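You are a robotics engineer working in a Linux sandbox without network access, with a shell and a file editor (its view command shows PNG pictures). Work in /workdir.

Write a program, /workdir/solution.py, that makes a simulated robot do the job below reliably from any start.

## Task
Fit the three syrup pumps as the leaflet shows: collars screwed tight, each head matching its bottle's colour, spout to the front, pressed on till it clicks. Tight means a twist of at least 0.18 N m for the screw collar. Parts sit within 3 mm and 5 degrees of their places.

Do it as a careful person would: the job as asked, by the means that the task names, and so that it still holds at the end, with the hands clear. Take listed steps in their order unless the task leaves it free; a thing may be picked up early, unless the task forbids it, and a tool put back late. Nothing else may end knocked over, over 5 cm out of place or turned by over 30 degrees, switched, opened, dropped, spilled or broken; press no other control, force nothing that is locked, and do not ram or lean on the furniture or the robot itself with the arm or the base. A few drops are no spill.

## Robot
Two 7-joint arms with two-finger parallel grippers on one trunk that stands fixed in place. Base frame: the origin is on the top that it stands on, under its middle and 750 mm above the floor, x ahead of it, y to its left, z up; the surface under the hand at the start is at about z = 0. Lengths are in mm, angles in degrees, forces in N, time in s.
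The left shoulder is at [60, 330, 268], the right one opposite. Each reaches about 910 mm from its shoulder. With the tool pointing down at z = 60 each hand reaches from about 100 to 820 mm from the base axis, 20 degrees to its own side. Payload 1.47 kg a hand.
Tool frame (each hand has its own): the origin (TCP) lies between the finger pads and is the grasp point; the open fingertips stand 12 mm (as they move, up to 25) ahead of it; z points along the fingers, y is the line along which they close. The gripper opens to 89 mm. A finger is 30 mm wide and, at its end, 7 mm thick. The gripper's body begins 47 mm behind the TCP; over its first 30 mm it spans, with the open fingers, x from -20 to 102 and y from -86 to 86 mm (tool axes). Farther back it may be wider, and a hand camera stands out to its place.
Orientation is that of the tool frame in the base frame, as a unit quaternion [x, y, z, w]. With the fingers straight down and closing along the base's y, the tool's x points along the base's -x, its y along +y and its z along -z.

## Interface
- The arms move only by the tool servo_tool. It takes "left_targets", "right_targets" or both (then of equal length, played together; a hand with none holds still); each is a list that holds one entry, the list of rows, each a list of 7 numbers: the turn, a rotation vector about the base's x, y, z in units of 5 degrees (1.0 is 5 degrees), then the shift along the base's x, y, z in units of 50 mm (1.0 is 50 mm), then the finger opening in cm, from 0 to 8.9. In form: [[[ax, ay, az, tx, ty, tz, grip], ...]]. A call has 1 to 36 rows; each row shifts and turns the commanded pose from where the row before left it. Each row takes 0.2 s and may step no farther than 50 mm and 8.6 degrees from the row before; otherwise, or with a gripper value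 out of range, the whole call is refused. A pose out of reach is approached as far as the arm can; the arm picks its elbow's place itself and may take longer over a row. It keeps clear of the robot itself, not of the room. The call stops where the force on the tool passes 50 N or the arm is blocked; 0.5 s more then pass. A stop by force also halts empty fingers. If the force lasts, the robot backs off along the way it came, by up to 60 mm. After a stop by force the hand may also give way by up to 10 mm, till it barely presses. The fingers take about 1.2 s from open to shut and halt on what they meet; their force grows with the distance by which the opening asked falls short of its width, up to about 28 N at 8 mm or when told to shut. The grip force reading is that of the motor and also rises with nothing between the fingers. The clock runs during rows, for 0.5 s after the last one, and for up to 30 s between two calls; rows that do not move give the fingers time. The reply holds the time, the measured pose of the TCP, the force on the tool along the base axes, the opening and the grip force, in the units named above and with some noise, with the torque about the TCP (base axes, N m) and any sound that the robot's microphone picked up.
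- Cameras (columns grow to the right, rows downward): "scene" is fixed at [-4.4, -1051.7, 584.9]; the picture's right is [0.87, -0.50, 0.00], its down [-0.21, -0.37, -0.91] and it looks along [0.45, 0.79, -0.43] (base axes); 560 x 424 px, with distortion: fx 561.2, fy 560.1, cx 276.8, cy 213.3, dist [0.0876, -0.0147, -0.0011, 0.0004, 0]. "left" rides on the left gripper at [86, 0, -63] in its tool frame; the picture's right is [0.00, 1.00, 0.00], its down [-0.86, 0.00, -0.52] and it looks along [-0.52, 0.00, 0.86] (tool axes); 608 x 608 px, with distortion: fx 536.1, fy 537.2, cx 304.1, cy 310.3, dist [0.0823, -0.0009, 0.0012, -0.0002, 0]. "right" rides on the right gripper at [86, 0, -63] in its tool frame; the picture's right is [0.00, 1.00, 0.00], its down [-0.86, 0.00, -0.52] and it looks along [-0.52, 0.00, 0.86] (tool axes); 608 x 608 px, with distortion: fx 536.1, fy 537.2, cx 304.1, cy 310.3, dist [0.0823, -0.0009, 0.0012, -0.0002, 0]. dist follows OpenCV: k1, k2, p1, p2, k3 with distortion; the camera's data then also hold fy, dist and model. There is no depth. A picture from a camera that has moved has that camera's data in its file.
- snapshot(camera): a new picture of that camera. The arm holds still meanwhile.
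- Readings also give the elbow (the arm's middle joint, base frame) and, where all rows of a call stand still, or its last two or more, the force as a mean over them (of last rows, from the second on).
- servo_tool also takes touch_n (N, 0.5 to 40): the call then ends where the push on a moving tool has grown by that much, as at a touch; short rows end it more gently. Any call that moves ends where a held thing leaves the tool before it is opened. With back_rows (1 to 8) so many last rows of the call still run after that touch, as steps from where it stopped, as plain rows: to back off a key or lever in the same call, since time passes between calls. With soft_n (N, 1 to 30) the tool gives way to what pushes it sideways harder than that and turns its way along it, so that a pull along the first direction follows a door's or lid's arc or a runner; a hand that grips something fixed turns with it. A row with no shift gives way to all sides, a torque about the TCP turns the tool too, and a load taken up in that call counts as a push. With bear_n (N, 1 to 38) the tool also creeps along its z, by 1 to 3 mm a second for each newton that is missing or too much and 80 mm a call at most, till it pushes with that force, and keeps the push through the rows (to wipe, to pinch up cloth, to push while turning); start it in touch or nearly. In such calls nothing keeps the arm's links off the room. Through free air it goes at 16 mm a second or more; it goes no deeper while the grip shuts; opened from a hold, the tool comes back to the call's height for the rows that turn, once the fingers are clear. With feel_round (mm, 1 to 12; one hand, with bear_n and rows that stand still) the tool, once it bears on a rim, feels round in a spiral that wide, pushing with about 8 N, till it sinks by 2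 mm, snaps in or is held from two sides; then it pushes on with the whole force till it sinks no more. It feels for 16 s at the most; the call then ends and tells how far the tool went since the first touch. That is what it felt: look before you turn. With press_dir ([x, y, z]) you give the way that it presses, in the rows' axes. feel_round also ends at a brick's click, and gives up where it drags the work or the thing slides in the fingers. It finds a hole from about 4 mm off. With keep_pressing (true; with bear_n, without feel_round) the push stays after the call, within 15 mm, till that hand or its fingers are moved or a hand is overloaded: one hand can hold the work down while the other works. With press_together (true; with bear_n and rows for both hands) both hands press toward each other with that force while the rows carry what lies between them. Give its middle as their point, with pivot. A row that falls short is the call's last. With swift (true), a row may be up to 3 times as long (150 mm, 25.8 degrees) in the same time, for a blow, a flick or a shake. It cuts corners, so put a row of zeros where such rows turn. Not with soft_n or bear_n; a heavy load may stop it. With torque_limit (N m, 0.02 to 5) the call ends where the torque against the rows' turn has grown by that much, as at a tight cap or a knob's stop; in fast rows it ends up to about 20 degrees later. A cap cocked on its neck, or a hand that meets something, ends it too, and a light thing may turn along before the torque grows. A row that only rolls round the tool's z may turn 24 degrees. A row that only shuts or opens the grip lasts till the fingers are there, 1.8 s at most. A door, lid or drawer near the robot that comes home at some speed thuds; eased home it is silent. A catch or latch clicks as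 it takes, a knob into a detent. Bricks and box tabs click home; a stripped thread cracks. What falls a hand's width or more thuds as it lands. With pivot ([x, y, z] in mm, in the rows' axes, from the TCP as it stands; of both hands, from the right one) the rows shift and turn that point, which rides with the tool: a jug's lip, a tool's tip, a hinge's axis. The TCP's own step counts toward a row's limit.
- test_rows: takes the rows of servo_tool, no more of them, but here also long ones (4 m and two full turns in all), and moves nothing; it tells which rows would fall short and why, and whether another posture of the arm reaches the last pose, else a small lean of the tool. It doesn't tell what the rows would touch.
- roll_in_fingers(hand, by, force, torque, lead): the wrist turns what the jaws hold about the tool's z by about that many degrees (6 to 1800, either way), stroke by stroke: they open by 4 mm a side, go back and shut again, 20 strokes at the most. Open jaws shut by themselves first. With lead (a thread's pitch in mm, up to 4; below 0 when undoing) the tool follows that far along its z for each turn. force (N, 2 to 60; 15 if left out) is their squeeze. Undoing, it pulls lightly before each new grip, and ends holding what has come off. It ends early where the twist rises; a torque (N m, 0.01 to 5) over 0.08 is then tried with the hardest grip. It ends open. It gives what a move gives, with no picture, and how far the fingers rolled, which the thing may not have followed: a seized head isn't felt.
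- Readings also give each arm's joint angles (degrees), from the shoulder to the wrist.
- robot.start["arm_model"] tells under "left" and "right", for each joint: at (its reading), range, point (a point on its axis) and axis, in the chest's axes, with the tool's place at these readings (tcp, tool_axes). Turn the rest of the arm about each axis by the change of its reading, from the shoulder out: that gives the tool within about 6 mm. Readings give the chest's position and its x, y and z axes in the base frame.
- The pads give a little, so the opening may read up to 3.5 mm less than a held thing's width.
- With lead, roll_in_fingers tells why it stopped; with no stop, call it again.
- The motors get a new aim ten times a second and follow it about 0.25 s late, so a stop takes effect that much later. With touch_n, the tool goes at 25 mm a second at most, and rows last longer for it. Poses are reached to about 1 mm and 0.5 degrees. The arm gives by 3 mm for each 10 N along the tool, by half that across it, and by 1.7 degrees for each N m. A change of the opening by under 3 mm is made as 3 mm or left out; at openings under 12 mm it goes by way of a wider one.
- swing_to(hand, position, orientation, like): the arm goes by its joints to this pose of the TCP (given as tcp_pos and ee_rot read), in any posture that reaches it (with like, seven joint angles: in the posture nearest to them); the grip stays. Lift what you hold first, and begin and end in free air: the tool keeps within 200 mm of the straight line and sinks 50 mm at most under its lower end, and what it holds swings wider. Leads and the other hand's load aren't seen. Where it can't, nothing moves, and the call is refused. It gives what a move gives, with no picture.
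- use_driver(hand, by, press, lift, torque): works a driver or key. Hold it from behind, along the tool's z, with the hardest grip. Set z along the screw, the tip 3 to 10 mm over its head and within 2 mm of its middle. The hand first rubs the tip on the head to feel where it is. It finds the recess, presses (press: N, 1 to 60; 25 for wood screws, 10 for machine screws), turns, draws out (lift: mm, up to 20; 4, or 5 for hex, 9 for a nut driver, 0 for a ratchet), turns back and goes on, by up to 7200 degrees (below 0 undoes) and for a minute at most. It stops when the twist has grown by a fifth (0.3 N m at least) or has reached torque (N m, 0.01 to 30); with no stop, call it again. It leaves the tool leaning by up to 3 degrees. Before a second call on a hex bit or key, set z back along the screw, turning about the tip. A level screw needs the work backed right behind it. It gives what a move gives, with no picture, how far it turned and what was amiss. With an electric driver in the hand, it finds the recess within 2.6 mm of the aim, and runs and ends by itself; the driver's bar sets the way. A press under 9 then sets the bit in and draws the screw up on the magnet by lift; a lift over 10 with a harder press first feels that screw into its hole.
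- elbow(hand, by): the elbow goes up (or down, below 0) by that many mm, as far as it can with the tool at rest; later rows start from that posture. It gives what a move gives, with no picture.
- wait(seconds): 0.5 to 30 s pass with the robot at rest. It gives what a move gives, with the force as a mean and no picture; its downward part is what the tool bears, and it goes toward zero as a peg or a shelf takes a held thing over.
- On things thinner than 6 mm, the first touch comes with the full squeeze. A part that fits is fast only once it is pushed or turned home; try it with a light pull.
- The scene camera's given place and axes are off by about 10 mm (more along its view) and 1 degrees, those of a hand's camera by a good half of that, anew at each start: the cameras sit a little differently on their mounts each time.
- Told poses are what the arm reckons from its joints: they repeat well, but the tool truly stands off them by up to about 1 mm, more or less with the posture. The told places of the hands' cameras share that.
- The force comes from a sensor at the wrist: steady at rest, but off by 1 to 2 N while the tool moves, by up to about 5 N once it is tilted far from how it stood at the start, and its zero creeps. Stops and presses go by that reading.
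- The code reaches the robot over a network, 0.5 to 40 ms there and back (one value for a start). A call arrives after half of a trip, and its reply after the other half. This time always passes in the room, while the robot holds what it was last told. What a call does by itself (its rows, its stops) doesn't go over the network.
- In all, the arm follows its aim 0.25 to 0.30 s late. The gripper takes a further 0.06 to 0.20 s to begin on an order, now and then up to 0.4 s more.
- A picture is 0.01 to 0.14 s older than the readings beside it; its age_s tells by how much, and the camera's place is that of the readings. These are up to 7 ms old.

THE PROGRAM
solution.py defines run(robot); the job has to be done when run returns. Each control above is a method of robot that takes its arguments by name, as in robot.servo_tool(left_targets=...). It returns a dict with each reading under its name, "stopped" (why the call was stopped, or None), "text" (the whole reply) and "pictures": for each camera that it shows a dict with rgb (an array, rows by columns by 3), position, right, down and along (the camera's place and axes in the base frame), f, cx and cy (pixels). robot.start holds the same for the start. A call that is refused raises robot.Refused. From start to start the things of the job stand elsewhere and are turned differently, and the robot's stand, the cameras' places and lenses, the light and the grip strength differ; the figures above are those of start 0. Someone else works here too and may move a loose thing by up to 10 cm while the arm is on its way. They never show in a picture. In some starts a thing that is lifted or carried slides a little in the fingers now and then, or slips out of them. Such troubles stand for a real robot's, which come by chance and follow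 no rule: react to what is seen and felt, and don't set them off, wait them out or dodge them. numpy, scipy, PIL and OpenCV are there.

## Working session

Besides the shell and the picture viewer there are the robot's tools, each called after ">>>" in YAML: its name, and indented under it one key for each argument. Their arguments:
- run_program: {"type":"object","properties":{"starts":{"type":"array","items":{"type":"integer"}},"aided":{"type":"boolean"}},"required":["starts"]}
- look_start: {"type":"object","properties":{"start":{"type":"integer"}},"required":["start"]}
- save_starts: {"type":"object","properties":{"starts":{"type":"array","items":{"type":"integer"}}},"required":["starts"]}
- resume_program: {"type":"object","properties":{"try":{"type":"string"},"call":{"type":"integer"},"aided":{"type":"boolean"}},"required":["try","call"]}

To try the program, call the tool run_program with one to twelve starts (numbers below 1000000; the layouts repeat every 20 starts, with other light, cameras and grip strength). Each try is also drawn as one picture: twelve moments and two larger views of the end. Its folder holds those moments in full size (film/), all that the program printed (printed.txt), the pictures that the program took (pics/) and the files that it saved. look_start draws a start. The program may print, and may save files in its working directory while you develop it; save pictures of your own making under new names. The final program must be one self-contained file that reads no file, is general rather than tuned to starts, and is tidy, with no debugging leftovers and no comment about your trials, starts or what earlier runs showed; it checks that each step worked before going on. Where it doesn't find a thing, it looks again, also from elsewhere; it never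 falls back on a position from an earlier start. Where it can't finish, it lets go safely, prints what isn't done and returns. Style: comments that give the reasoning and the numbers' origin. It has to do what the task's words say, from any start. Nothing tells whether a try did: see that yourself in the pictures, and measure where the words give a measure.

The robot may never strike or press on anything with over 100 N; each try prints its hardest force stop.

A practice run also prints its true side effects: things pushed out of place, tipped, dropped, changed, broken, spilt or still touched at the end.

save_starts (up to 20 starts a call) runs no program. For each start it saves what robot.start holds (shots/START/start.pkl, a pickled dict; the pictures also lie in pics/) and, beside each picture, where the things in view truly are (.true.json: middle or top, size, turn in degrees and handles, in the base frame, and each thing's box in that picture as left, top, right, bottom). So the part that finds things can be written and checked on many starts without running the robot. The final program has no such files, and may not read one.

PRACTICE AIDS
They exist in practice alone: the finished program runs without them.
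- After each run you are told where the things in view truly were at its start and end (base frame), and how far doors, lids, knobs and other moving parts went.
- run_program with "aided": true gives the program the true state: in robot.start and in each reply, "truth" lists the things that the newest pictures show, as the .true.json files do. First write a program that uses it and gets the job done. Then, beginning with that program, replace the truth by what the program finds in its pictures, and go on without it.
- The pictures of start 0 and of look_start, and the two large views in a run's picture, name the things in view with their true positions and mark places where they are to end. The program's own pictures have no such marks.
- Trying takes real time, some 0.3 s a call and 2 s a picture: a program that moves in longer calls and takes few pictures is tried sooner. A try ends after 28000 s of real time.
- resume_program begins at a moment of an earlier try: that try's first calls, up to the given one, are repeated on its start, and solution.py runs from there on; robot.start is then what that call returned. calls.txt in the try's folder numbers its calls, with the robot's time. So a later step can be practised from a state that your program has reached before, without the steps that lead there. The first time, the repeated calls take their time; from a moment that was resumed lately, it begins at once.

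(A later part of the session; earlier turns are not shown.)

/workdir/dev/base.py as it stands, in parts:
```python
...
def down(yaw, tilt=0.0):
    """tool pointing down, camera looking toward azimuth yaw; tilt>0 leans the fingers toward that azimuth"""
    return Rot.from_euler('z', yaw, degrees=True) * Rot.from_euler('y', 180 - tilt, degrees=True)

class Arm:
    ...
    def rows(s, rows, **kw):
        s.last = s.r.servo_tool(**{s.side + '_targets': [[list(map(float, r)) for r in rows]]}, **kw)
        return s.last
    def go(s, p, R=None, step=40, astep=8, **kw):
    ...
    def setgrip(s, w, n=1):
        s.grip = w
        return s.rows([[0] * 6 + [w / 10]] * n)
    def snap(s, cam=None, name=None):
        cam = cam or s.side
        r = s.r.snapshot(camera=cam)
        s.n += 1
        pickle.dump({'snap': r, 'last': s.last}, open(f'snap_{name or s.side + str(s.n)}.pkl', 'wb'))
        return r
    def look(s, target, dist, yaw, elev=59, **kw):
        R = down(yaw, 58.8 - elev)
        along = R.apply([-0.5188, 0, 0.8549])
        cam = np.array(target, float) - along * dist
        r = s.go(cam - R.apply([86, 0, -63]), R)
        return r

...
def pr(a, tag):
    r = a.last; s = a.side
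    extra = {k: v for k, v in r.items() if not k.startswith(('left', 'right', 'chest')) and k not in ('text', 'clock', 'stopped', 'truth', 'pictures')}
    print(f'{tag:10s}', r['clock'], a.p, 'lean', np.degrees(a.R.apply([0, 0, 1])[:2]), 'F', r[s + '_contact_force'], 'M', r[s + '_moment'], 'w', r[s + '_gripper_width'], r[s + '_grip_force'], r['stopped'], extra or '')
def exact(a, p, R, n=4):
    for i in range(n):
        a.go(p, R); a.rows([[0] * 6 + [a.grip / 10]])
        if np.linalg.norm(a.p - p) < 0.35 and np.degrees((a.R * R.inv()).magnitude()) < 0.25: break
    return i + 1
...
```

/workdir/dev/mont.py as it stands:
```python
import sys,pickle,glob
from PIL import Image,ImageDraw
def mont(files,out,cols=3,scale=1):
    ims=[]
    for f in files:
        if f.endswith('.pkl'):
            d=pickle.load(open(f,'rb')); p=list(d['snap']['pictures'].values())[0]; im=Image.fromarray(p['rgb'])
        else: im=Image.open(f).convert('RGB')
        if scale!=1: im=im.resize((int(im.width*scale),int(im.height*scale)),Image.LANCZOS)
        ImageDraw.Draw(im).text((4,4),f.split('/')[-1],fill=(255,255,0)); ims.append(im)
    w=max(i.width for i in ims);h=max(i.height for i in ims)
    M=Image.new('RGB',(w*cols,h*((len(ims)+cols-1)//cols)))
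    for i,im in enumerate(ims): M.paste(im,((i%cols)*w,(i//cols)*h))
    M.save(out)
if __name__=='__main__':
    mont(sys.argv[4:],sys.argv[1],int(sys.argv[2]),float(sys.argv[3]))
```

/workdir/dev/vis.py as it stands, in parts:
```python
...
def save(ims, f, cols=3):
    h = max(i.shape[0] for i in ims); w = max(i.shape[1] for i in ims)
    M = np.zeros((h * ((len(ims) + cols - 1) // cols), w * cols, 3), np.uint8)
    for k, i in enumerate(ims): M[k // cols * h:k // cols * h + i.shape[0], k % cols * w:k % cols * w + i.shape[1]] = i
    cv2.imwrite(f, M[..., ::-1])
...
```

```bash
cd /workdir; D=$(ls -d runs/* | tail -1); echo $D; cat $D/printed.txt | grep -v '^left\|^chest' | cut -c1-300 | head -60; python3 dev/mont.py dev/m.png 4 0.8 $D/snap_{c_done,h_hover,h_down,h_grip,h_over260,h_over228,h_push,h_done}.pkl
```

```text
runs/008_start8
grip       197.9 [ 379.7 -100.2  159. ] lean [0.11 0.23] F [0.1, 0.2, -0.2] M [-0.08, -0.04, -0.16] w 38.9 27.8 None 
tw         199.3 [ 379.7 -100.2  159. ] lean [0.11 0.23] F [-0.1, 0.0, 0.2] M [0.14, 0.02, -0.01] w 38.9 28.5 None 
[ 0.23 -0.11  0.11]
tw         200.7 [ 379.7 -100.2  159. ] lean [0.11 0.34] F [-0.1, -0.7, -0.2] M [0.04, -0.08, 0.01] w 38.9 28.3 None 
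[ 0.34 -0.11 -0.11]
tw         202.1 [ 379.7 -100.2  159. ] lean [0.23 0.23] F [-0.3, -0.3, -0.1] M [-0.17, -0.11, 0.05] w 38.9 28.0 None 
[ 0.23 -0.23 -0.69]
tw         203.5 [ 379.7 -100.2  159. ] lean [0.23 0.34] F [0.0, -0.2, -0.1] M [0.21, 0.02, 0.22] w 38.9 28.3 None 
[ 0.34 -0.23 -0.8 ]
tw         204.9 [ 379.7 -100.2  159. ] lean [0.23 0.23] F [-0.5, 0.0, 0.6] M [-0.33, -0.02, 0.31] w 38.9 28.1 None 
[ 0.23 -0.23 -1.38]
above      209.7 [ 241.8 -324.7  259.9] lean [0.21 0.29] F [-0.1, 0.1, 0.4] M [-0.02, -0.02, -0.01] w 43.9 0.1 None 
hover      211.9 [ 241.  -324.6  110.5] lean [-0.18 -0.18] F [0.1, 0.5, 0.2] M [-0.09, 0.0, 0.0] w 43.9 0.0 None 
down       216.5 [ 241.4 -324.8   42.7] lean [0.1  0.33] F [-0.1, 0.0, -0.1] M [-0.01, -0.01, -0.01] w 43.9 0.1 None 
[43.2, -73.8, -73.2, 180.5, -73.2, 73.4, 78.9]
grip       217.9 [ 241.4 -324.8   42.7] lean [0.1  0.33] F [-0.3, 0.2, 0.0] M [-0.02, -0.03, 0.0] w 27.7 28.0 None 
lift       221.0 [ 241.1 -324.9  280.7] lean [-0.22  0.07] F [0.1, 0.2, -0.4] M [-0.04, 0.01, 0.0] w 27.7 28.2 None 
go         223.8 [ 379.7 -100.5  259.6] lean [0.46 0.11] F [-0.1, 0.1, 0.0] M [-0.03, -0.02, 0.0] w 27.7 27.8 None 
still      224.8 [ 379.7 -100.3  260. ] lean [0.46 0.11] F [0.0, 0.0, -0.1] M [-0.01, 0.0, 0.0] w 27.7 28.3 None 
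go         225.6 [380.6 -99.6 260. ] lean [-0.23 -0.  ] F [-0.2, 0.1, -0.2] M [-0.02, -0.04, 0.0] w 27.7 28.3 None 
still      226.6 [380.5 -99.7 259.8] lean [-0.23 -0.  ] F [0.0, 0.2, -0.2] M [-0.03, 0.0, 0.0] w 27.7 27.8 None 
go         227.4 [ 380.  -100.4  240. ] lean [-0.34  0.  ] F [-0.1, 0.1, -0.2] M [-0.02, -0.04, 0.0] w 27.7 28.5 None 
still      228.4 [ 379.9 -100.3  240.4] lean [-0.34  0.  ] F [-0.3, 0.2, -0.3] M [-0.04, -0.06, 0.0] w 27.7 28.0 None 
go         229.2 [ 379.6 -100.2  239.4] lean [0.46 0.11] F [-0.4, -0.1, -0.2] M [0.01, -0.06, -0.01] w 27.7 28.5 None 
still      230.2 [ 379.5 -100.1  239.4] lean [0.46 0.11] F [-0.2, 0.0, -0.1] M [0.0, -0.04, 0.0] w 27.7 28.2 None 
go         231.1 [380.  -99.8 228.6] lean [-0.34  0.  ] F [0.0, -0.1, -0.2] M [0.0, 0.0, 0.0] w 27.7 28.0 None 
still      232.1 [379.9 -99.9 228.2] lean [-0.34  0.  ] F [0.1, -0.1, 0.0] M [0.01, 0.01, 0.0] w 27.7 27.5 None 
go         232.9 [379.8 -99.9 228.1] lean [ 0.11 -0.23] F [0.2, 0.0, 0.1] M [-0.01, 0.02, 0.0] w 27.7 28.0 None 
still      233.9 [379.8 -99.9 228.1] lean [ 0.11 -0.23] F [0.0, 0.0, 0.1] M [0.0, -0.01, 0.0] w 27.7 28.1 None 
touch      237.3 [380.4 -99.7 217. ] lean [ 0.23 -0.23] F [0.1, 0.2, -0.1] M [-0.03, -0.05, 0.0] w 27.7 28.3 stopped in row 14 (right hand): the force on the tool changed by as much as was asked; the commanded pose now lies on the row's line, as far along as the tool got {'stopped in row 14 (right h
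push       238.5 [380.5 -99.7 217. ] lean [ 0.11 -0.23] F [-0.9, -0.7, 2.2] M [-0.04, -0.04, -0.01] w 27.7 28.5 None 
push       239.7 [380.6 -99.6 216.5] lean [ 0.11 -0.23] F [-1.7, -1.7, 5.5] M [-0.1, 0.02, -0.01] w 27.7 28.4 None 
push       240.9 [380.7 -99.4 215.7] lean [ 0.11 -0.23] F [-2.3, -2.3, 7.7] M [-0.13, 0.05, 0.0] w 27.7 27.7 None 
push       242.1 [380.8 -99.3 215.5] lean [ 0.11 -0.46] F [-2.8, -2.8, 8.8] M [-0.13, 0.07, 0.0] w 27.7 28.1 None 
push       243.3 [380.4 -99.6 213.6] lean [ 0.11 -0.34] F [-2.5, -2.9, 9.1] M [-0.1, 0.09, 0.0] w 27.7 28.1 None 
push       244.5 [380.5 -99.6 213.3] lean [-0.   -0.34] F [-3.1, -3.7, 11.0] M [-0.11, 0.15, -0.01] w 27.7 27.9 None 
push       245.7 [380.4 -99.6 213.1] lean [ 0.23 -0.23] F [-2.7, -2.7, 12.8] M [-0.09, 0.12, 0.0] w 27.7 27.9 None 
push       246.9 [380.7 -99.3 212.3] lean [ 0.11 -0.23] F [-3.5, -3.6, 15.5] M [-0.15, 0.18, -0.01] w 27.7 28.2 None 
push       248.1 [380.9 -99.2 211.9] lean [ 0.11 -0.23] F [-4.3, -4.8, 18.9] M [-0.18, 0.22, -0.02] w 27.7 27.7 None 
push       249.3 [381.5 -99.3 211.6] lean [ 0.23 -0.23] F [-4.2, -5.2, 20.9] M [-0.2, 0.19, -0.01] w 27.7 28.0 None 
push       250.5 [381.7 -99.2 211.1] lean [ 0.23 -0.34] F [-4.4, -7.1, 23.4] M [-0.29, 0.18, 0.0] w 27.7 28.3 None 
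push       251.7 [381.7 -98.9 211. ] lean [ 0.34 -0.34] F [-5.4, -8.5, 26.0] M [-0.27, 0.19, 0.0] w 28.1 27.7 None 
push       252.9 [381.8 -98.9 210.9] lean [ 0.34 -0.12] F [-4.8, -7.1, 27.6] M [-0.25, 0.17, 0.0] w 28.1 27.8 None 
push       254.1 [382.3 -98.9 209.8] lean [ 0.34 -0.12] F [-5.4, -7.4, 28.4] M [-0.26, 0.11, -0.01] w 28.1 28.2 None 
back       255.6 [382.3 -98.9 209.8] lean [ 0.46 -0.  ] F [0.5, -0.9, 11.6] M [-0.08, -0.01, -0.01] w 28.1 27.6 None 
```

View /workdir/dev/m.png

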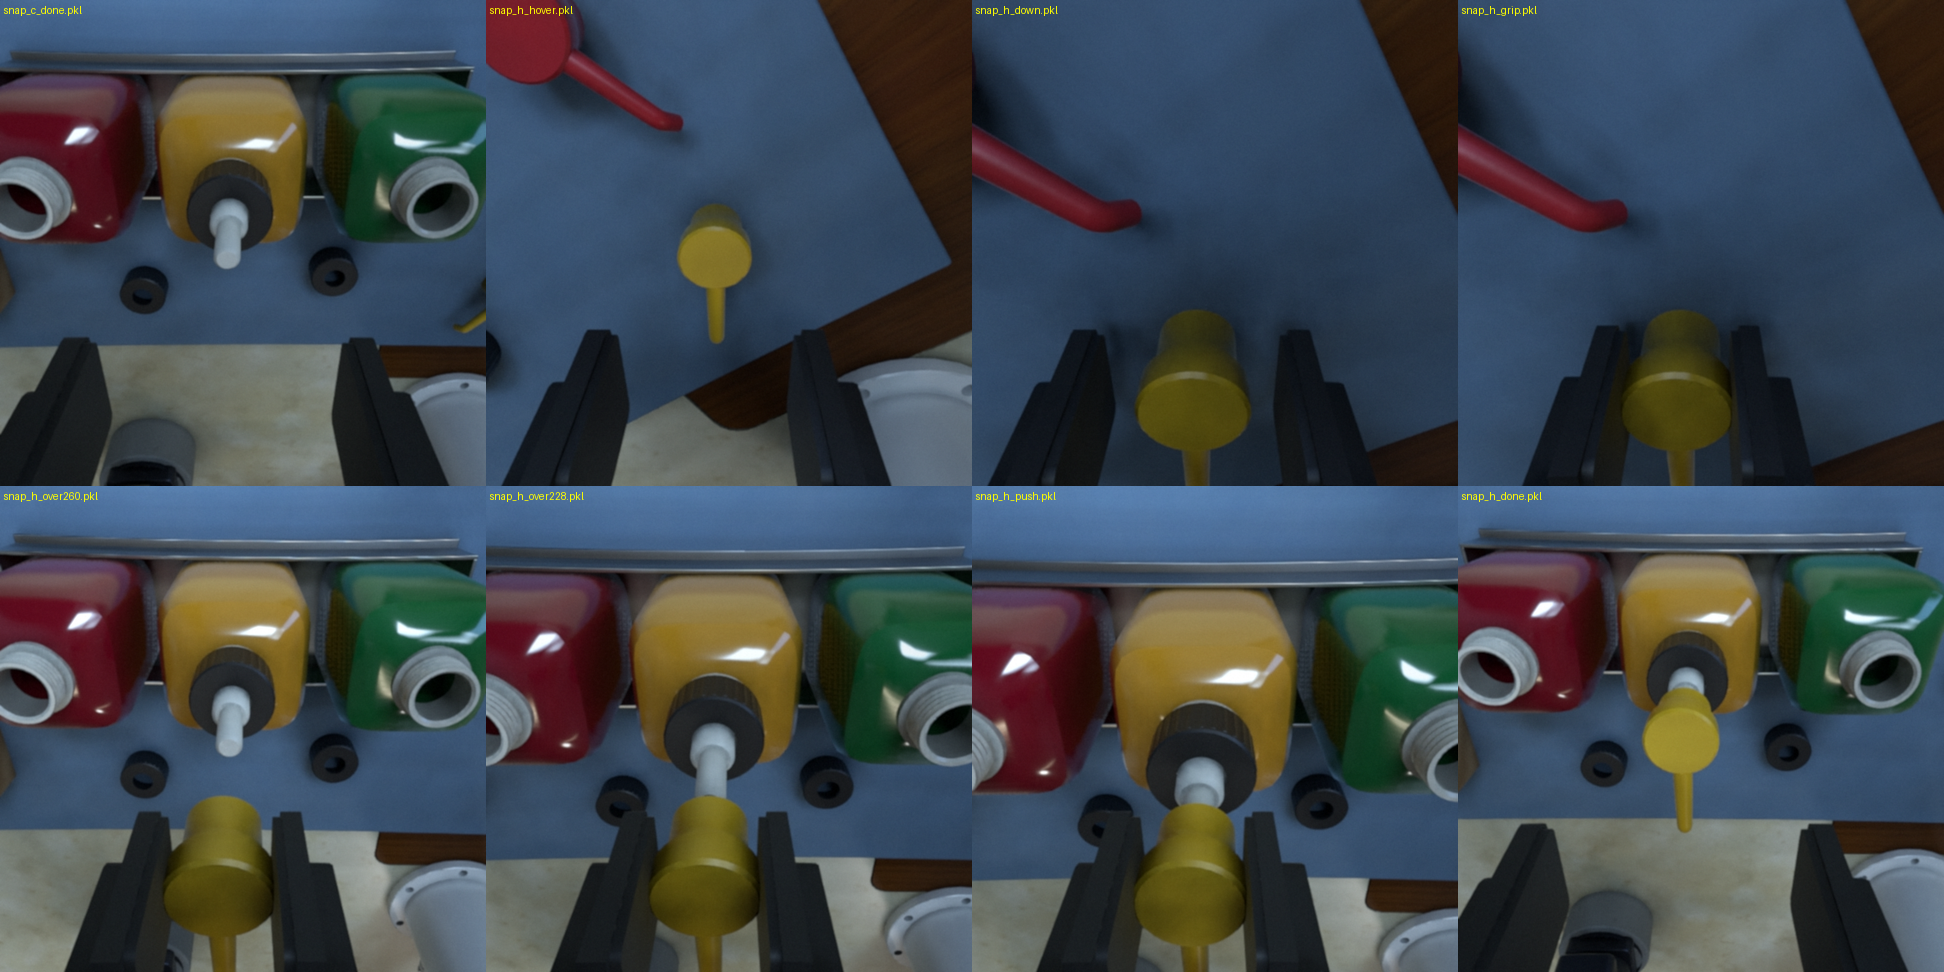

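```bash
cd /workdir; tail -8 runs/008_start8/calls.txt; cat dev/base.py > solution.py; cat >> solution.py <<'EOF'

def run(robot):
    L, A = Arm(robot, 'left'), Arm(robot, 'right')
    A.last = robot.wait(seconds=0.5)
    def dz(d, step, **kw):
        n = int(np.ceil(abs(d) / step)); return A.rows([[0, 0, 0, 0, 0, d / n / 50, A.grip / 10]] * n, **kw)
    B = np.array([380.5, -99.5]); R = down(180)
    A.setgrip(0); exact(A, [*B, 240], R, 2)
    dz(-30, 1, touch_n=3); pr(A, 'touch')
    for i in range(24):
        A.rows([[0, 0, 0, 0, 0, -1.5 / 50, 0]] + [[0] * 7] * 2); pr(A, 'push')
        if A.last['right_contact_force'][2] > 43 or A.last['stopped']: break
    A.snap(name='h_push')
    dz(30, 2); pr(A, 'back')
    A.setgrip(60); A.go([*B, 280], R); A.snap(name='h_done')
    A.look([*B, 170], 200, 90, 20);  A.snap(name='h_side')
    A.look([*B, 170], 200, 90, 8);  A.snap(name='h_side2')
EOF
```

```text
147 251.7 s servo_tool
148 252.9 s servo_tool
149 254.1 s servo_tool
150 254.1 s snapshot
151 255.6 s servo_tool
152 257.4 s servo_tool
153 258.4 s servo_tool
154 258.4 s snapshot
```

>>> resume_program:
  try: "008_start8"
  call: 153
  aided: true

```text
start 8: the program ran to its end; ended at 296 s after 30 calls; force stops 0; side effects: none; picture: runs/009_start8/film.png
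truly, at the start (base frame, mm): syrup rack middle [380.0, -100.0, 76.0], turned -90.0 degrees; syrup pump middle [265.0, 130.0, 92.0], turned -90.0 degrees; syrup pump middle [335.0, 130.0, 92.0], turned -90.0 degrees; syrup pump middle [405.0, 130.0, 92.0], turned -90.0 degrees; screw collar middle [240.0, -20.0, 18.0], turned -90.0 degrees; pump head middle [315.0, -331.0, 21.0], turned -70.0 degrees; screw collar middle [240.0, -100.0, 18.0], turned -90.0 degrees; pump head middle [226.0, -314.0, 21.0], turned -125.0 degrees; screw collar middle [259.0, -182.0, 18.0], turned 175.0 degrees; pump head middle [412.0, -336.0, 21.0], turned 146.0 degrees; pump holder middle [335.0, 130.0, 36.0], turned -90.0 degrees; short blue board middle [315.0, -100.0, 4.0], turned -90.0 degrees; leaflet middle [585.0, -420.0, 133.0], turned -90.0 degrees
truly, at the end (base frame, mm): syrup rack middle [381.0, -99.0, 76.0], turned -90.0 degrees; syrup pump middle [265.0, 130.0, 92.0], turned -90.0 degrees; syrup pump middle [381.0, -99.0, 105.0], turned -90.0 degrees; syrup pump middle [405.0, 130.0, 92.0], turned -90.0 degrees; screw collar middle [240.0, -20.0, 18.0], turned -90.0 degrees; pump head middle [316.0, -331.0, 21.0], turned -70.0 degrees; screw collar middle [381.0, -99.0, 140.0], turned -7.0 degrees; pump head middle [363.0, -102.0, 186.0], turned -81.0 degrees; screw collar middle [259.0, -182.0, 18.0], turned 175.0 degrees; pump head middle [413.0, -336.0, 21.0], turned 146.0 degrees; short blue board middle [315.0, -100.0, 4.0], turned -90.0 degrees; leaflet middle [585.0, -420.0, 133.0], turned -90.0 degrees; pump holder middle [335.0, 130.0, 36.0], turned -90.0 degrees
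touch      268.9 [380.9 -98.8 224. ] lean [0.   0.34] F [0.0, -0.2, 0.4] M [0.03, 0.01, 0.0] w 0.0 22.8 stopped in row 19 (right hand): the force on the tool changed by as much as was asked; the commanded pose now lies on the row's line, as far along as the tool got {'stopped in row 19 (right hand)': "the force on the tool changed by as much as was asked; the commanded pose now lies on the row's line, as far along as the tool got"}
push       270.1 [380.9 -98.8 223.9] lean [0.   0.34] F [-0.3, -0.7, 2.7] M [0.03, 0.05, 0.0] w 0.0 23.3 None 
push       271.3 [380.6 -98.6 223.6] lean [-0.11  0.34] F [-2.4, -2.0, 6.8] M [-0.02, 0.14, -0.01] w 0.0 22.7 None 
push       272.5 [380.3 -98.8 223.6] lean [-0.34  0.34] F [-4.1, -2.0, 9.6] M [-0.03, 0.23, -0.01] w 0.0 23.0 None 
push       273.7 [380.1 -98.7 223.4] lean [-0.34  0.34] F [-5.2, -3.1, 11.7] M [-0.06, 0.24, 0.0] w 0.0 22.1 None 
push       274.9 [380.2 -98.7 223.3] lean [-0.34  0.34] F [-5.9, -3.8, 14.1] M [-0.09, 0.24, 0.0] w 0.0 22.8 None 
push       276.1 [380.2 -98.7 223.3] lean [-0.34  0.34] F [-7.3, -5.3, 18.6] M [-0.15, 0.3, -0.01] w 0.0 22.2 None 
push       277.3 [380.3 -98.6 223.3] lean [-0.34  0.34] F [-8.0, -6.0, 20.9] M [-0.18, 0.33, -0.02] w 0.0 22.4 None 
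push       278.5 [380.4 -98.5 223.3] lean [-0.46  0.34] F [-9.5, -7.8, 25.3] M [-0.19, 0.39, -0.02] w 0.0 22.1 None 
push       279.7 [380.4 -98.5 223.3] lean [-0.34  0.46] F [-8.7, -6.5, 26.4] M [-0.17, 0.38, -0.02] w 0.0 22.2 None 
push       280.9 [380.5 -98.5 223.2] lean [-0.34  0.46] F [-10.1, -8.1, 30.7] M [-0.2, 0.41, -0.02] w 0.0 22.5 None 
push       282.1 [380.6 -98.4 223.2] lean [-0.34  0.46] F [-10.6, -8.6, 32.7] M [-0.22, 0.46, -0.01] w 0.0 22.5 None 
push       283.3 [380.7 -98.3 223.2] lean [-0.34  0.46] F [-12.2, -10.4, 37.2] M [-0.26, 0.51, -0.02] w 0.0 22.4 None 
push       284.5 [380.8 -97.9 223.1] lean [-0.46  0.46] F [-12.8, -11.0, 39.6] M [-0.31, 0.55, -0.02] w 0.0 22.2 None 
push       285.7 [380.9 -97.7 223.1] lean [-0.46  0.46] F [-14.3, -12.6, 43.9] M [-0.33, 0.58, -0.03] w 0.0 21.6 None 
back       289.3 [380.8 -99.1 233.2] lean [0.12 0.34] F [0.0, 0.1, 0.0] M [-0.03, -0.01, -0.01] w 0.0 22.7 None
```

```bash
cd /workdir; D=$(ls -d runs/* | tail -1); echo $D; cat $D/printed.txt | grep -v '^left\|^chest' | cut -c1-300 | head -60; python3 dev/mont.py dev/m.png 4 0.8 $D/snap_{h_push,h_done,h_side,h_side2}.pkl
```

```text
runs/009_start8
touch      268.9 [380.9 -98.8 224. ] lean [0.   0.34] F [0.0, -0.2, 0.4] M [0.03, 0.01, 0.0] w 0.0 22.8 stopped in row 19 (right hand): the force on the tool changed by as much as was asked; the commanded pose now lies on the row's line, as far along as the tool got {'stopped in row 19 (right hand)'
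push       270.1 [380.9 -98.8 223.9] lean [0.   0.34] F [-0.3, -0.7, 2.7] M [0.03, 0.05, 0.0] w 0.0 23.3 None 
push       271.3 [380.6 -98.6 223.6] lean [-0.11  0.34] F [-2.4, -2.0, 6.8] M [-0.02, 0.14, -0.01] w 0.0 22.7 None 
push       272.5 [380.3 -98.8 223.6] lean [-0.34  0.34] F [-4.1, -2.0, 9.6] M [-0.03, 0.23, -0.01] w 0.0 23.0 None 
push       273.7 [380.1 -98.7 223.4] lean [-0.34  0.34] F [-5.2, -3.1, 11.7] M [-0.06, 0.24, 0.0] w 0.0 22.1 None 
push       274.9 [380.2 -98.7 223.3] lean [-0.34  0.34] F [-5.9, -3.8, 14.1] M [-0.09, 0.24, 0.0] w 0.0 22.8 None 
push       276.1 [380.2 -98.7 223.3] lean [-0.34  0.34] F [-7.3, -5.3, 18.6] M [-0.15, 0.3, -0.01] w 0.0 22.2 None 
push       277.3 [380.3 -98.6 223.3] lean [-0.34  0.34] F [-8.0, -6.0, 20.9] M [-0.18, 0.33, -0.02] w 0.0 22.4 None 
push       278.5 [380.4 -98.5 223.3] lean [-0.46  0.34] F [-9.5, -7.8, 25.3] M [-0.19, 0.39, -0.02] w 0.0 22.1 None 
push       279.7 [380.4 -98.5 223.3] lean [-0.34  0.46] F [-8.7, -6.5, 26.4] M [-0.17, 0.38, -0.02] w 0.0 22.2 None 
push       280.9 [380.5 -98.5 223.2] lean [-0.34  0.46] F [-10.1, -8.1, 30.7] M [-0.2, 0.41, -0.02] w 0.0 22.5 None 
push       282.1 [380.6 -98.4 223.2] lean [-0.34  0.46] F [-10.6, -8.6, 32.7] M [-0.22, 0.46, -0.01] w 0.0 22.5 None 
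push       283.3 [380.7 -98.3 223.2] lean [-0.34  0.46] F [-12.2, -10.4, 37.2] M [-0.26, 0.51, -0.02] w 0.0 22.4 None 
push       284.5 [380.8 -97.9 223.1] lean [-0.46  0.46] F [-12.8, -11.0, 39.6] M [-0.31, 0.55, -0.02] w 0.0 22.2 None 
push       285.7 [380.9 -97.7 223.1] lean [-0.46  0.46] F [-14.3, -12.6, 43.9] M [-0.33, 0.58, -0.03] w 0.0 21.6 None 
back       289.3 [380.8 -99.1 233.2] lean [0.12 0.34] F [0.0, 0.1, 0.0] M [-0.03, -0.01, -0.01] w 0.0 22.7 None 
```

View /workdir/dev/m.png

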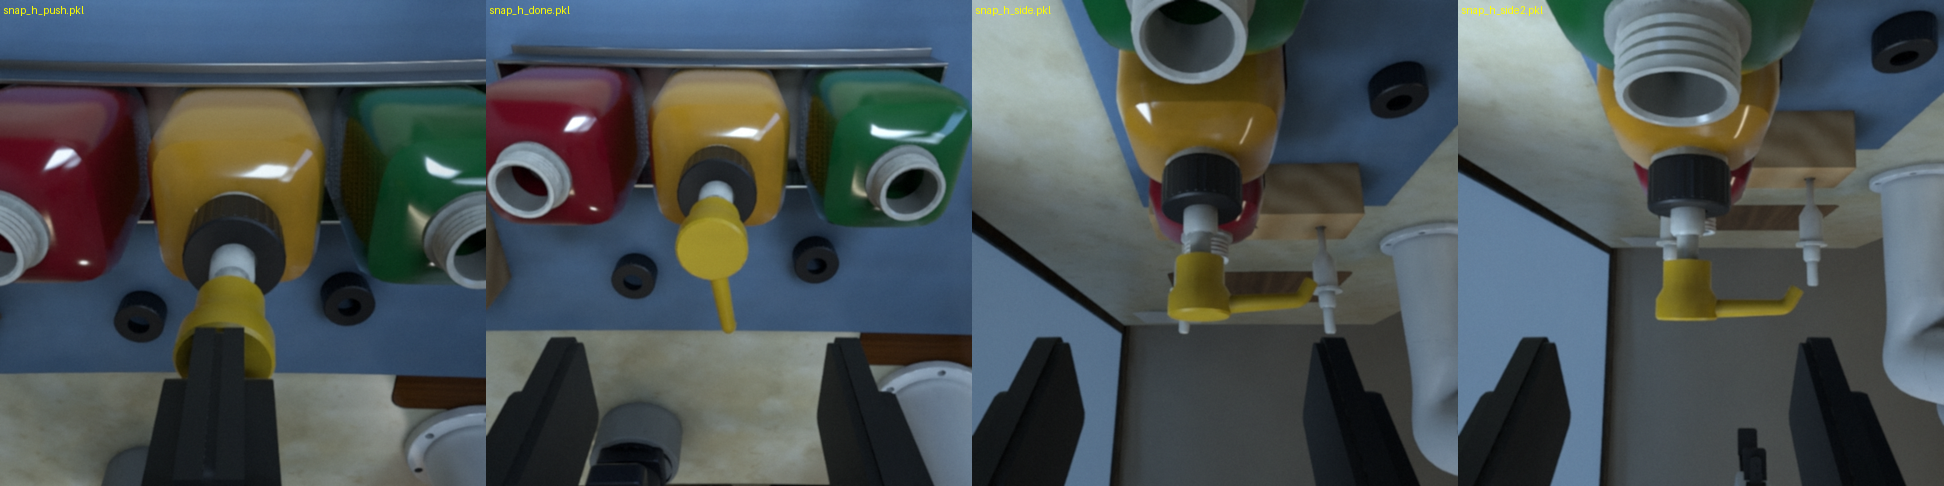

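```bash
cd /workdir; cat dev/base.py > solution.py; cat >> solution.py <<'EOF'

def run(robot):
    L, A = Arm(robot, 'left'), Arm(robot, 'right')
    def tr():
        r = robot.snapshot(camera='scene')
        print([(t['centre'], t['yaw'], t['tilt']) for t in r['truth'] if t['centre'][2] > 100 and 'leaf' not in t['name']])
    tr()
    A.last = robot.wait(seconds=5); pr(A, 'wait'); tr()
    def dz(d, step, **kw):
        n = int(np.ceil(abs(d) / step)); return A.rows([[0, 0, 0, 0, 0, d / n / 50, A.grip / 10]] * n, **kw)
    B = np.array([380.5, -99.5]); R = down(180)
    A.setgrip(0); pr(A, 'shut'); A.go([*B, 232], R); pr(A, 'go'); tr()
    for i in range(10):
        A.rows([[0, 0, 0, 0, 0, -1.5 / 50, 0]] + [[0] * 7] * 2); pr(A, 'push')
    tr()
    A.rows([[0] * 7] * 20, bear_n=38); pr(A, 'bear'); tr()
    A.go([*B, 240], R); pr(A, 'up'); A.setgrip(44); exact(A, [*B, 208], R, 2); A.setgrip(0); pr(A, 'grip')
    for i in range(5):
        A.rows([[0, 0, 0, 0, 0, 1 / 50, 0]] + [[0] * 7] * 2); pr(A, 'pull')
    tr()
    A.setgrip(80); A.go([*B, 330], R); tr()
    A.go([400, -300, 330], down(90)); A.go([400, -400, 300], down(20))
    A.look([530, -420, 70], 190, 10, 35);  A.snap(name='leaf1'); pr(A, 'leaf')
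    A.look([575, -420, 130], 330, 10, 35);  A.snap(name='leaf2'); pr(A, 'leaf')
EOF
```

```text
(no output)
```

>>> resume_program:
  try: "008_start8"
  call: 153
  aided: true

```text
start 8: the program ran to its end; ended at 309 s after 41 calls; force stops 0; side effects: none; picture: runs/010_start8/film.png
truly, at the start (base frame, mm): syrup rack middle [380.0, -100.0, 76.0], turned -90.0 degrees; syrup pump middle [265.0, 130.0, 92.0], turned -90.0 degrees; syrup pump middle [335.0, 130.0, 92.0], turned -90.0 degrees; syrup pump middle [405.0, 130.0, 92.0], turned -90.0 degrees; screw collar middle [240.0, -20.0, 18.0], turned -90.0 degrees; pump head middle [315.0, -331.0, 21.0], turned -70.0 degrees; screw collar middle [240.0, -100.0, 18.0], turned -90.0 degrees; pump head middle [226.0, -314.0, 21.0], turned -125.0 degrees; screw collar middle [259.0, -182.0, 18.0], turned 175.0 degrees; pump head middle [412.0, -336.0, 21.0], turned 146.0 degrees; pump holder middle [335.0, 130.0, 36.0], turned -90.0 degrees; short blue board middle [315.0, -100.0, 4.0], turned -90.0 degrees; leaflet middle [585.0, -420.0, 133.0], turned -90.0 degrees
truly, at the end (base frame, mm): syrup rack middle [380.0, -100.0, 76.0], turned -90.0 degrees; syrup pump middle [265.0, 130.0, 92.0], turned -90.0 degrees; syrup pump middle [381.0, -99.0, 105.0], turned -90.0 degrees; syrup pump middle [405.0, 130.0, 92.0], turned -90.0 degrees; screw collar middle [240.0, -20.0, 18.0], turned -90.0 degrees; pump head middle [316.0, -331.0, 21.0], turned -70.0 degrees; screw collar middle [380.0, -100.0, 140.0], turned -7.0 degrees; pump head middle [362.0, -102.0, 186.0], turned -81.0 degrees; screw collar middle [259.0, -182.0, 18.0], turned 175.0 degrees; pump head middle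 [413.0, -336.0, 21.0], turned 146.0 degrees; leaflet middle [585.0, -420.0, 133.0], turned -90.0 degrees
3.1 None 
push       270.6 [381.  -99.3 228.3] lean [-0.    0.23] F [0.1, 0.2, 0.2] M [-0.03, 0.01, 0.0] w 0.0 22.8 None 
push       271.8 [380.9 -99.2 226.2] lean [-0.    0.23] F [0.0, 0.2, 0.0] M [-0.03, 0.0, 0.0] w 0.0 23.1 None 
push       273.0 [381.1 -99.2 225.2] lean [-0.    0.23] F [-0.1, 0.2, 0.0] M [-0.04, -0.02, 0.0] w 0.0 22.9 None 
push       274.2 [380.9 -99.  224. ] lean [-0.12  0.23] F [-0.2, 0.2, 2.4] M [-0.04, 0.03, 0.0] w 0.0 22.5 None 
push       275.4 [380.6 -99.  223.8] lean [-0.23  0.23] F [-1.2, -0.8, 5.1] M [-0.06, 0.11, -0.01] w 0.0 22.4 None 
push       276.6 [380.2 -99.  223.5] lean [-0.23  0.23] F [-2.2, -1.0, 7.0] M [-0.12, 0.15, 0.0] w 0.0 22.6 None 
push       277.8 [380.1 -99.  223.2] lean [-0.34  0.23] F [-4.4, -1.2, 9.4] M [-0.12, 0.18, -0.01] w 0.0 23.5 None 
push       279.0 [380.2 -99.  223.2] lean [-0.34  0.23] F [-5.7, -2.8, 14.3] M [-0.19, 0.23, -0.01] w 0.0 21.7 None 
[([381.0, -99.0, 105.0], -90.0, 0), ([380.0, -100.0, 140.0], -7.0, 0), ([362.0, -102.0, 186.0], -81.0, 1)]
bear       283.6 [380.8 -98.1 223.1] lean [-0.34  0.23] F [-11.4, -11.0, 37.9] M [-0.42, 0.46, -0.03] w 0.0 22.1 None 
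[([381.0, -99.0, 105.0], -90.0, 0), ([380.0, -100.0, 140.0], -7.0, 0), ([363.0, -101.0, 186.0], -81.0, 2)]
up         284.5 [ 380.4 -100.8  223.3] lean [-0.   -0.23] F [0.5, 0.9, 0.9] M [-0.02, 0.02, -0.01] w 0.0 22.6 None 
grip       290.7 [380.  -99.4 208.2] lean [ 0.   -0.11] F [-2.1, 1.9, 0.4] M [0.0, -0.01, 0.01] w 27.7 27.7 None 
pull       291.9 [380.  -99.4 208.2] lean [ 0.   -0.11] F [-1.3, 2.9, -0.1] M [0.04, 0.0, 0.0] w 27.7 28.0 None 
pull       293.1 [380.  -99.5 208.2] lean [-0.11 -0.11] F [-0.3, 3.7, -2.4] M [0.07, -0.02, 0.0] w 27.7 28.3 None 
pull       294.3 [380.  -99.5 208.2] lean [ 0.   -0.11] F [0.4, 4.4, -4.7] M [0.12, -0.01, 0.0] w 27.7 27.7 None 
pull       295.5 [380.  -99.6 208.2] lean [ 0.   -0.11] F [1.1, 5.5, -7.0] M [0.14, -0.04, -0.01] w 27.7 28.2 None 
pull       296.6 [380.  -99.6 208.2] lean [0. 0.] F [1.9, 6.2, -9.2] M [0.17, -0.07, 0.0] w 27.7 27.7 None 
[([381.0, -99.0, 105.0], -90.0, 0), ([380.0, -100.0, 140.0], -7.0, 0), ([362.0, -102.0, 186.0], -81.0, 0)]
[([381.0, -99.0, 105.0], -90.0, 0), ([380.0, -100.0, 140.0], -7.0, 0), ([362.0, -102.0, 186.0], -81.0, 0)]
leaf       307.1 [ 480.1 -428.4  157. ] lean [22.76  3.65] F [1.6, 0.8, -0.1] M [-0.11, 0.21, -0.04] w 79.5 0.0 None 
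leaf       308.6 [ 410.3 -449.6  296. ] lean [22.95  4.03] F [1.9, 0.4, 0.1] M [-0.05, 0.26, 0.0] w 79.5 0.2 None
```

```bash
cd /workdir; D=$(ls -d runs/* | tail -1); echo $D; cat $D/printed.txt | cut -c1-300 | head -14; python3 dev/mont.py dev/m.png 2 1.5 $D/snap_{leaf1,leaf2}.pkl; python3 -c "
from PIL import Image
Image.open('dev/m.png').rotate(180).save('dev/m.png')"
```

```text
runs/010_start8
[([381.0, -99.0, 105.0], -90.0, 0), ([380.0, -100.0, 140.0], -7.0, 0), ([362.0, -102.0, 187.0], -82.0, 3)]
wait       264.1 [ 377.5 -101.   273.3] lean [-0.23 -0.12] F [0.1, 0.2, -0.2] M [-0.03, 0.01, -0.01] w 60.1 0.0 None 
[([381.0, -99.0, 105.0], -90.0, 0), ([380.0, -100.0, 140.0], -7.0, 0), ([362.0, -102.0, 187.0], -82.0, 3)]
shut       266.0 [ 377.5 -101.   273.3] lean [-0.23 -0.12] F [0.0, 0.0, -0.1] M [0.01, 0.0, -0.01] w 0.0 22.4 None 
go         267.0 [381.4 -99.3 232.4] lean [-0.11  0.11] F [0.0, 0.2, 0.0] M [-0.04, 0.0, 0.0] w 0.0 22.9 None 
[([381.0, -99.0, 105.0], -90.0, 0), ([380.0, -100.0, 140.0], -7.0, 0), ([362.0, -102.0, 187.0], -82.0, 3)]
push       268.2 [380.7 -99.5 230.5] lean [-0.    0.23] F [0.1, -0.1, 0.0] M [0.01, 0.02, 0.0] w 0.0 22.2 None 
push       269.4 [380.9 -99.4 229.4] lean [-0.    0.23] F [0.0, -0.1, 0.0] M [0.01, -0.01, 0.0] w 0.0 23.1 None 
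push       270.6 [381.  -99.3 228.3] lean [-0.    0.23] F [0.1, 0.2, 0.2] M [-0.03, 0.01, 0.0] w 0.0 22.8 None 
push       271.8 [380.9 -99.2 226.2] lean [-0.    0.23] F [0.0, 0.2, 0.0] M [-0.03, 0.0, 0.0] w 0.0 23.1 None 
push       273.0 [381.1 -99.2 225.2] lean [-0.    0.23] F [-0.1, 0.2, 0.0] M [-0.04, -0.02, 0.0] w 0.0 22.9 None 
push       274.2 [380.9 -99.  224. ] lean [-0.12  0.23] F [-0.2, 0.2, 2.4] M [-0.04, 0.03, 0.0] w 0.0 22.5 None 
push       275.4 [380.6 -99.  223.8] lean [-0.23  0.23] F [-1.2, -0.8, 5.1] M [-0.06, 0.11, -0.01] w 0.0 22.4 None 
push       276.6 [380.2 -99.  223.5] lean [-0.23  0.23] F [-2.2, -1.0, 7.0] M [-0.12, 0.15, 0.0] w 0.0 22.6 None 
```

View /workdir/dev/m.png

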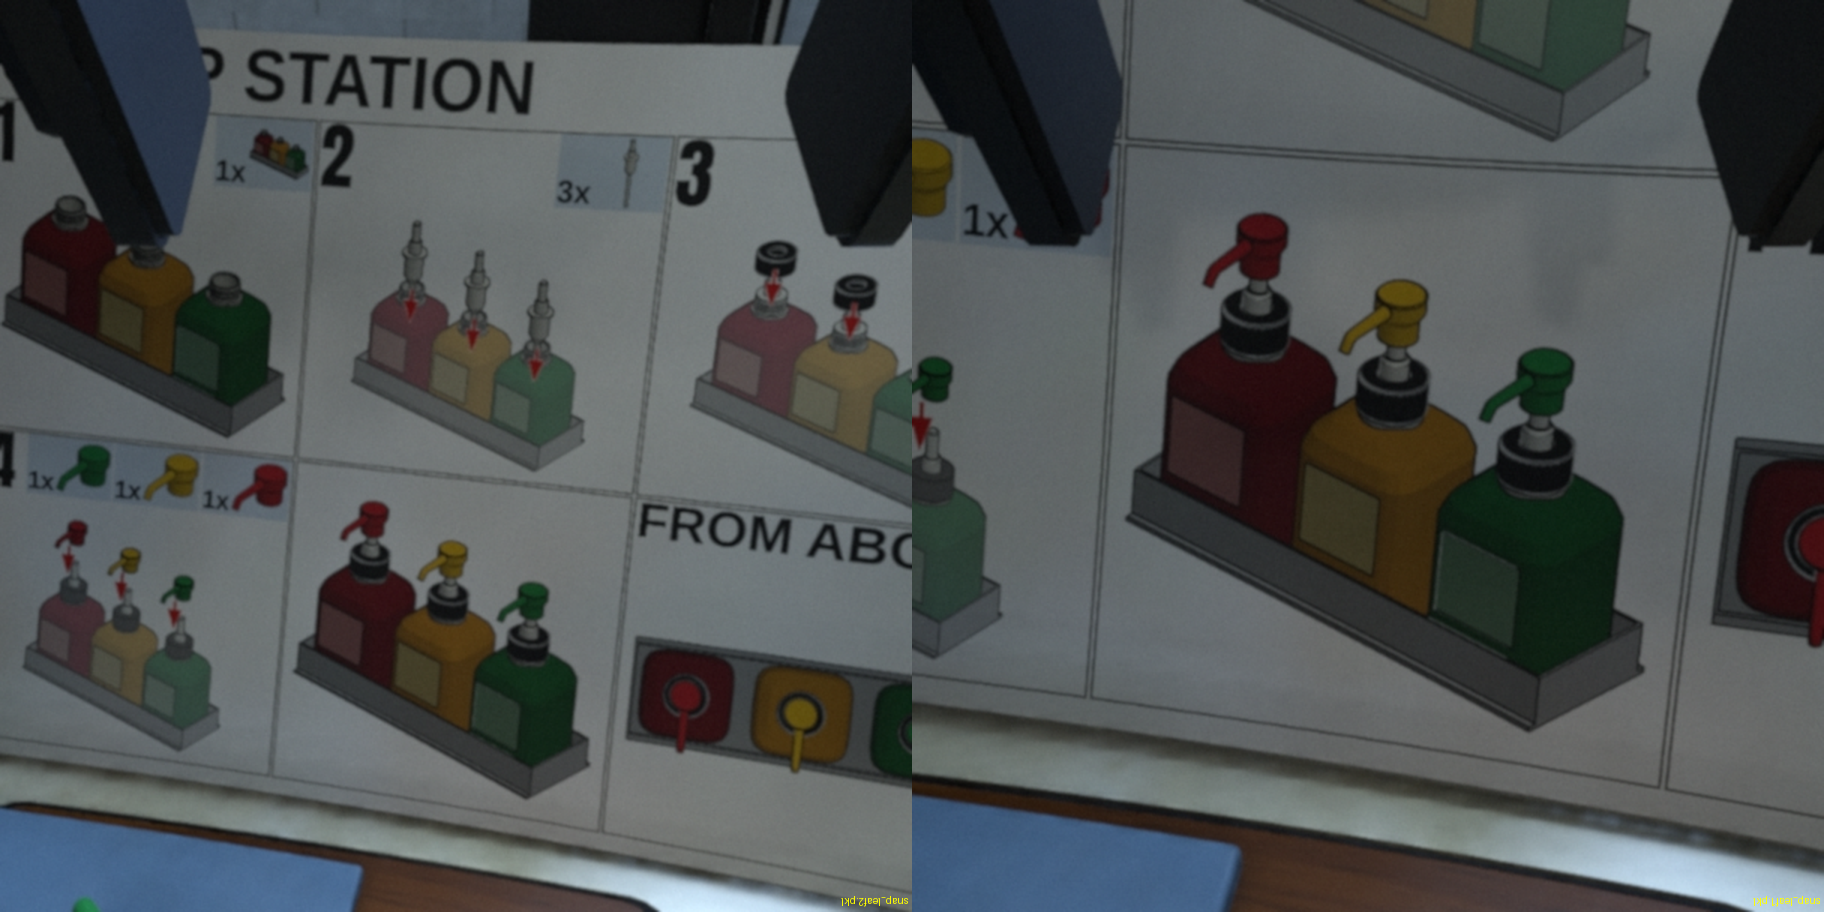

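```bash
cd /workdir; awk '$2>228 && $2<239' runs/008_start8/calls.txt; cat dev/base.py > solution.py; cat >> solution.py <<'EOF'

def run(robot):
    L, A = Arm(robot, 'left'), Arm(robot, 'right')
    def tr():
        r = robot.snapshot(camera='scene')
        print([(t['centre'], t['yaw'], t['tilt']) for t in r['truth'] if t['centre'][2] > 100 and 'leaf' not in t['name']])
    A.grip = 0
    A.last = robot.wait(seconds=0.5); pr(A, 'wait'); tr()
    def dz(d, step, **kw):
        n = int(np.ceil(abs(d) / step)); return A.rows([[0, 0, 0, 0, 0, d / n / 50, A.grip / 10]] * n, **kw)
    dz(-30, 1, touch_n=3); pr(A, 'touch'); tr()
    tot = np.zeros(3)
    for i in range(30):
        F = np.array(A.last.get('right_mean force', [0, 0, 0]))
        d = np.array([F[0] * 0.15, F[1] * 0.15, -1.2]); tot += d
        A.rows([[0, 0, 0, *(d / 50), 0]] + [[0] * 7] * 3); pr(A, 'push'); 
        if i % 4 == 3: tr()
        if A.last['right_contact_force'][2] > 42 or A.last['stopped']: break
    print(tot); tr()
    A.rows([[0, 0, 0, *(-tot * 0.8 / 50 / 5), 0]] * 5); pr(A, 'back'); tr()
    A.setgrip(44); pr(A, 'open'); tr()
    dz(60, 10); pr(A, 'up'); tr()
EOF
```

```text
126 228.4 s servo_tool
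127 229.2 s servo_tool
128 230.2 s servo_tool
129 230.3 s snapshot
130 231.1 s servo_tool
131 232.1 s servo_tool
132 232.9 s servo_tool
133 233.9 s servo_tool
134 233.9 s snapshot
135 237.3 s servo_tool
136 238.5 s servo_tool
```

>>> resume_program:
  try: "008_start8"
  call: 133
  aided: true

```text
start 8: the program ran to its end; ended at 285 s after 48 calls; force stops 0; side effects: none; picture: runs/011_start8/film.png
truly, at the start (base frame, mm): syrup rack middle [380.0, -100.0, 76.0], turned -90.0 degrees; syrup pump middle [265.0, 130.0, 92.0], turned -90.0 degrees; syrup pump middle [335.0, 130.0, 92.0], turned -90.0 degrees; syrup pump middle [405.0, 130.0, 92.0], turned -90.0 degrees; screw collar middle [240.0, -20.0, 18.0], turned -90.0 degrees; pump head middle [315.0, -331.0, 21.0], turned -70.0 degrees; screw collar middle [240.0, -100.0, 18.0], turned -90.0 degrees; pump head middle [226.0, -314.0, 21.0], turned -125.0 degrees; screw collar middle [259.0, -182.0, 18.0], turned 175.0 degrees; pump head middle [412.0, -336.0, 21.0], turned 146.0 degrees; pump holder middle [335.0, 130.0, 36.0], turned -90.0 degrees; short blue board middle [315.0, -100.0, 4.0], turned -90.0 degrees; leaflet middle [585.0, -420.0, 133.0], turned -90.0 degrees
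truly, at the end (base frame, mm): syrup rack middle [380.0, -100.0, 76.0], turned -90.0 degrees; syrup pump middle [265.0, 130.0, 92.0], turned -90.0 degrees; syrup pump middle [380.0, -100.0, 105.0], turned -90.0 degrees; syrup pump middle [405.0, 130.0, 92.0], turned -90.0 degrees; screw collar middle [240.0, -20.0, 18.0], turned -90.0 degrees; pump head middle [315.0, -331.0, 21.0], turned -70.0 degrees; screw collar middle [380.0, -100.0, 140.0], turned -7.0 degrees; pump head middle [210.0, -175.0, 21.0], turned -57.0 degrees; screw collar middle [259.0, -182.0, 18.0], turned 175.0 degrees; pump head middle [412.0, -336.0, 21.0], turned 146.0 degrees; short blue board middle [315.0, -100.0, 4.0], turned -90.0 degrees; pump holder middle [335.0, 130.0, 36.0], turned -90.0 degrees; leaflet middle [585.0, -420.0, 133.0], turned -90.0 degrees
06, -0.01] w 27.7 27.4 None 
push       265.0 [ 380.3 -100.   207.5] lean [0.69 0.46] F [-1.7, -3.0, 25.0] M [-0.13, 0.08, 0.0] w 27.7 27.9 None 
push       266.4 [ 380.3 -100.   207.4] lean [0.92 0.69] F [-0.8, -1.8, 25.9] M [-0.12, 0.04, -0.01] w 27.7 27.2 None 
[([380.0, -100.0, 105.0], -90.0, 0), ([380.0, -100.0, 140.0], -7.0, 0), ([362.0, -100.0, 186.0], -90.0, 0)]
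push       267.9 [ 380.4 -100.   207.2] lean [0.8  0.69] F [-3.0, -1.5, 28.0] M [-0.1, 0.05, 0.0] w 27.7 28.0 None 
push       269.2 [380.5 -99.9 207.1] lean [1.03 0.8 ] F [-0.4, -1.0, 28.7] M [-0.1, 0.01, -0.01] w 27.7 27.8 None 
push       270.6 [ 380.5 -100.   205.6] lean [1.03 0.8 ] F [-0.2, -0.9, 28.8] M [-0.08, 0.02, 0.0] w 27.7 28.5 None 
push       272.0 [380.6 -99.9 204.3] lean [1.03 0.8 ] F [0.0, -0.7, 29.0] M [-0.09, 0.04, 0.0] w 27.7 28.4 None 
[([380.0, -100.0, 105.0], -90.0, 0), ([380.0, -100.0, 140.0], -7.0, 0), ([362.0, -100.0, 186.0], -89.0, 0)]
push       273.5 [380.8 -99.8 203.2] lean [1.03 0.8 ] F [-0.3, -0.7, 29.0] M [-0.1, 0.02, -0.01] w 27.7 28.4 None 
push       274.9 [380.5 -99.8 201.7] lean [1.03 0.8 ] F [-0.6, -0.8, 29.2] M [-0.1, 0.02, -0.02] w 27.7 27.8 None 
push       276.3 [380.5 -99.8 201.4] lean [1.15 0.92] F [0.5, 1.1, 28.5] M [-0.1, 0.0, -0.03] w 27.7 27.7 None 
push       277.7 [380.5 -99.8 200.4] lean [1.15 0.92] F [0.3, 0.6, 28.9] M [-0.09, 0.03, -0.01] w 27.7 28.0 None 
[([380.0, -100.0, 105.0], -90.0, 0), ([380.0, -100.0, 140.0], -7.0, 0), ([362.0, -100.0, 186.0], -89.0, 0)]
push       279.1 [380.9 -99.9 198.1] lean [1.03 0.8 ] F [-1.1, -0.9, 28.7] M [-0.09, 0.01, -0.01] w 27.7 27.6 None 
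push       280.5 [380.9 -99.9 198.1] lean [1.03 0.91] F [0.1, 1.0, 28.7] M [-0.08, 0.01, -0.02] w 27.7 28.3 None 
[ -3.84  -4.88 -36.  ]
[([380.0, -100.0, 105.0], -90.0, 0), ([380.0, -100.0, 140.0], -7.0, 0), ([362.0, -100.0, 186.0], -89.0, 0)]
back       282.1 [ 379.  -100.2  210.1] lean [0.34 0.11] F [-0.3, 0.2, 0.3] M [-0.05, -0.02, 0.0] w 27.7 28.0 None {'heard': 'pop'}
[([380.0, -100.0, 105.0], -90.0, 0), ([380.0, -100.0, 140.0], -7.0, 0), ([360.0, -100.0, 198.0], -89.0, 0)]
open       283.6 [ 379.2 -100.9  210.3] lean [ 0.34 -0.  ] F [0.2, 0.3, 0.1] M [-0.04, 0.03, -0.01] w 43.9 0.1 None {'heard': 'thud'}
[([380.0, -100.0, 105.0], -90.0, 0), ([380.0, -100.0, 140.0], -7.0, 0)]
up         285.4 [ 379.5 -100.5  270.3] lean [ 0.34 -0.  ] F [0.0, 0.0, -0.2] M [0.0, -0.01, 0.0] w 43.9 0.1 None 
[([380.0, -100.0, 105.0], -90.0, 0), ([380.0, -100.0, 140.0], -7.0, 0)]
```

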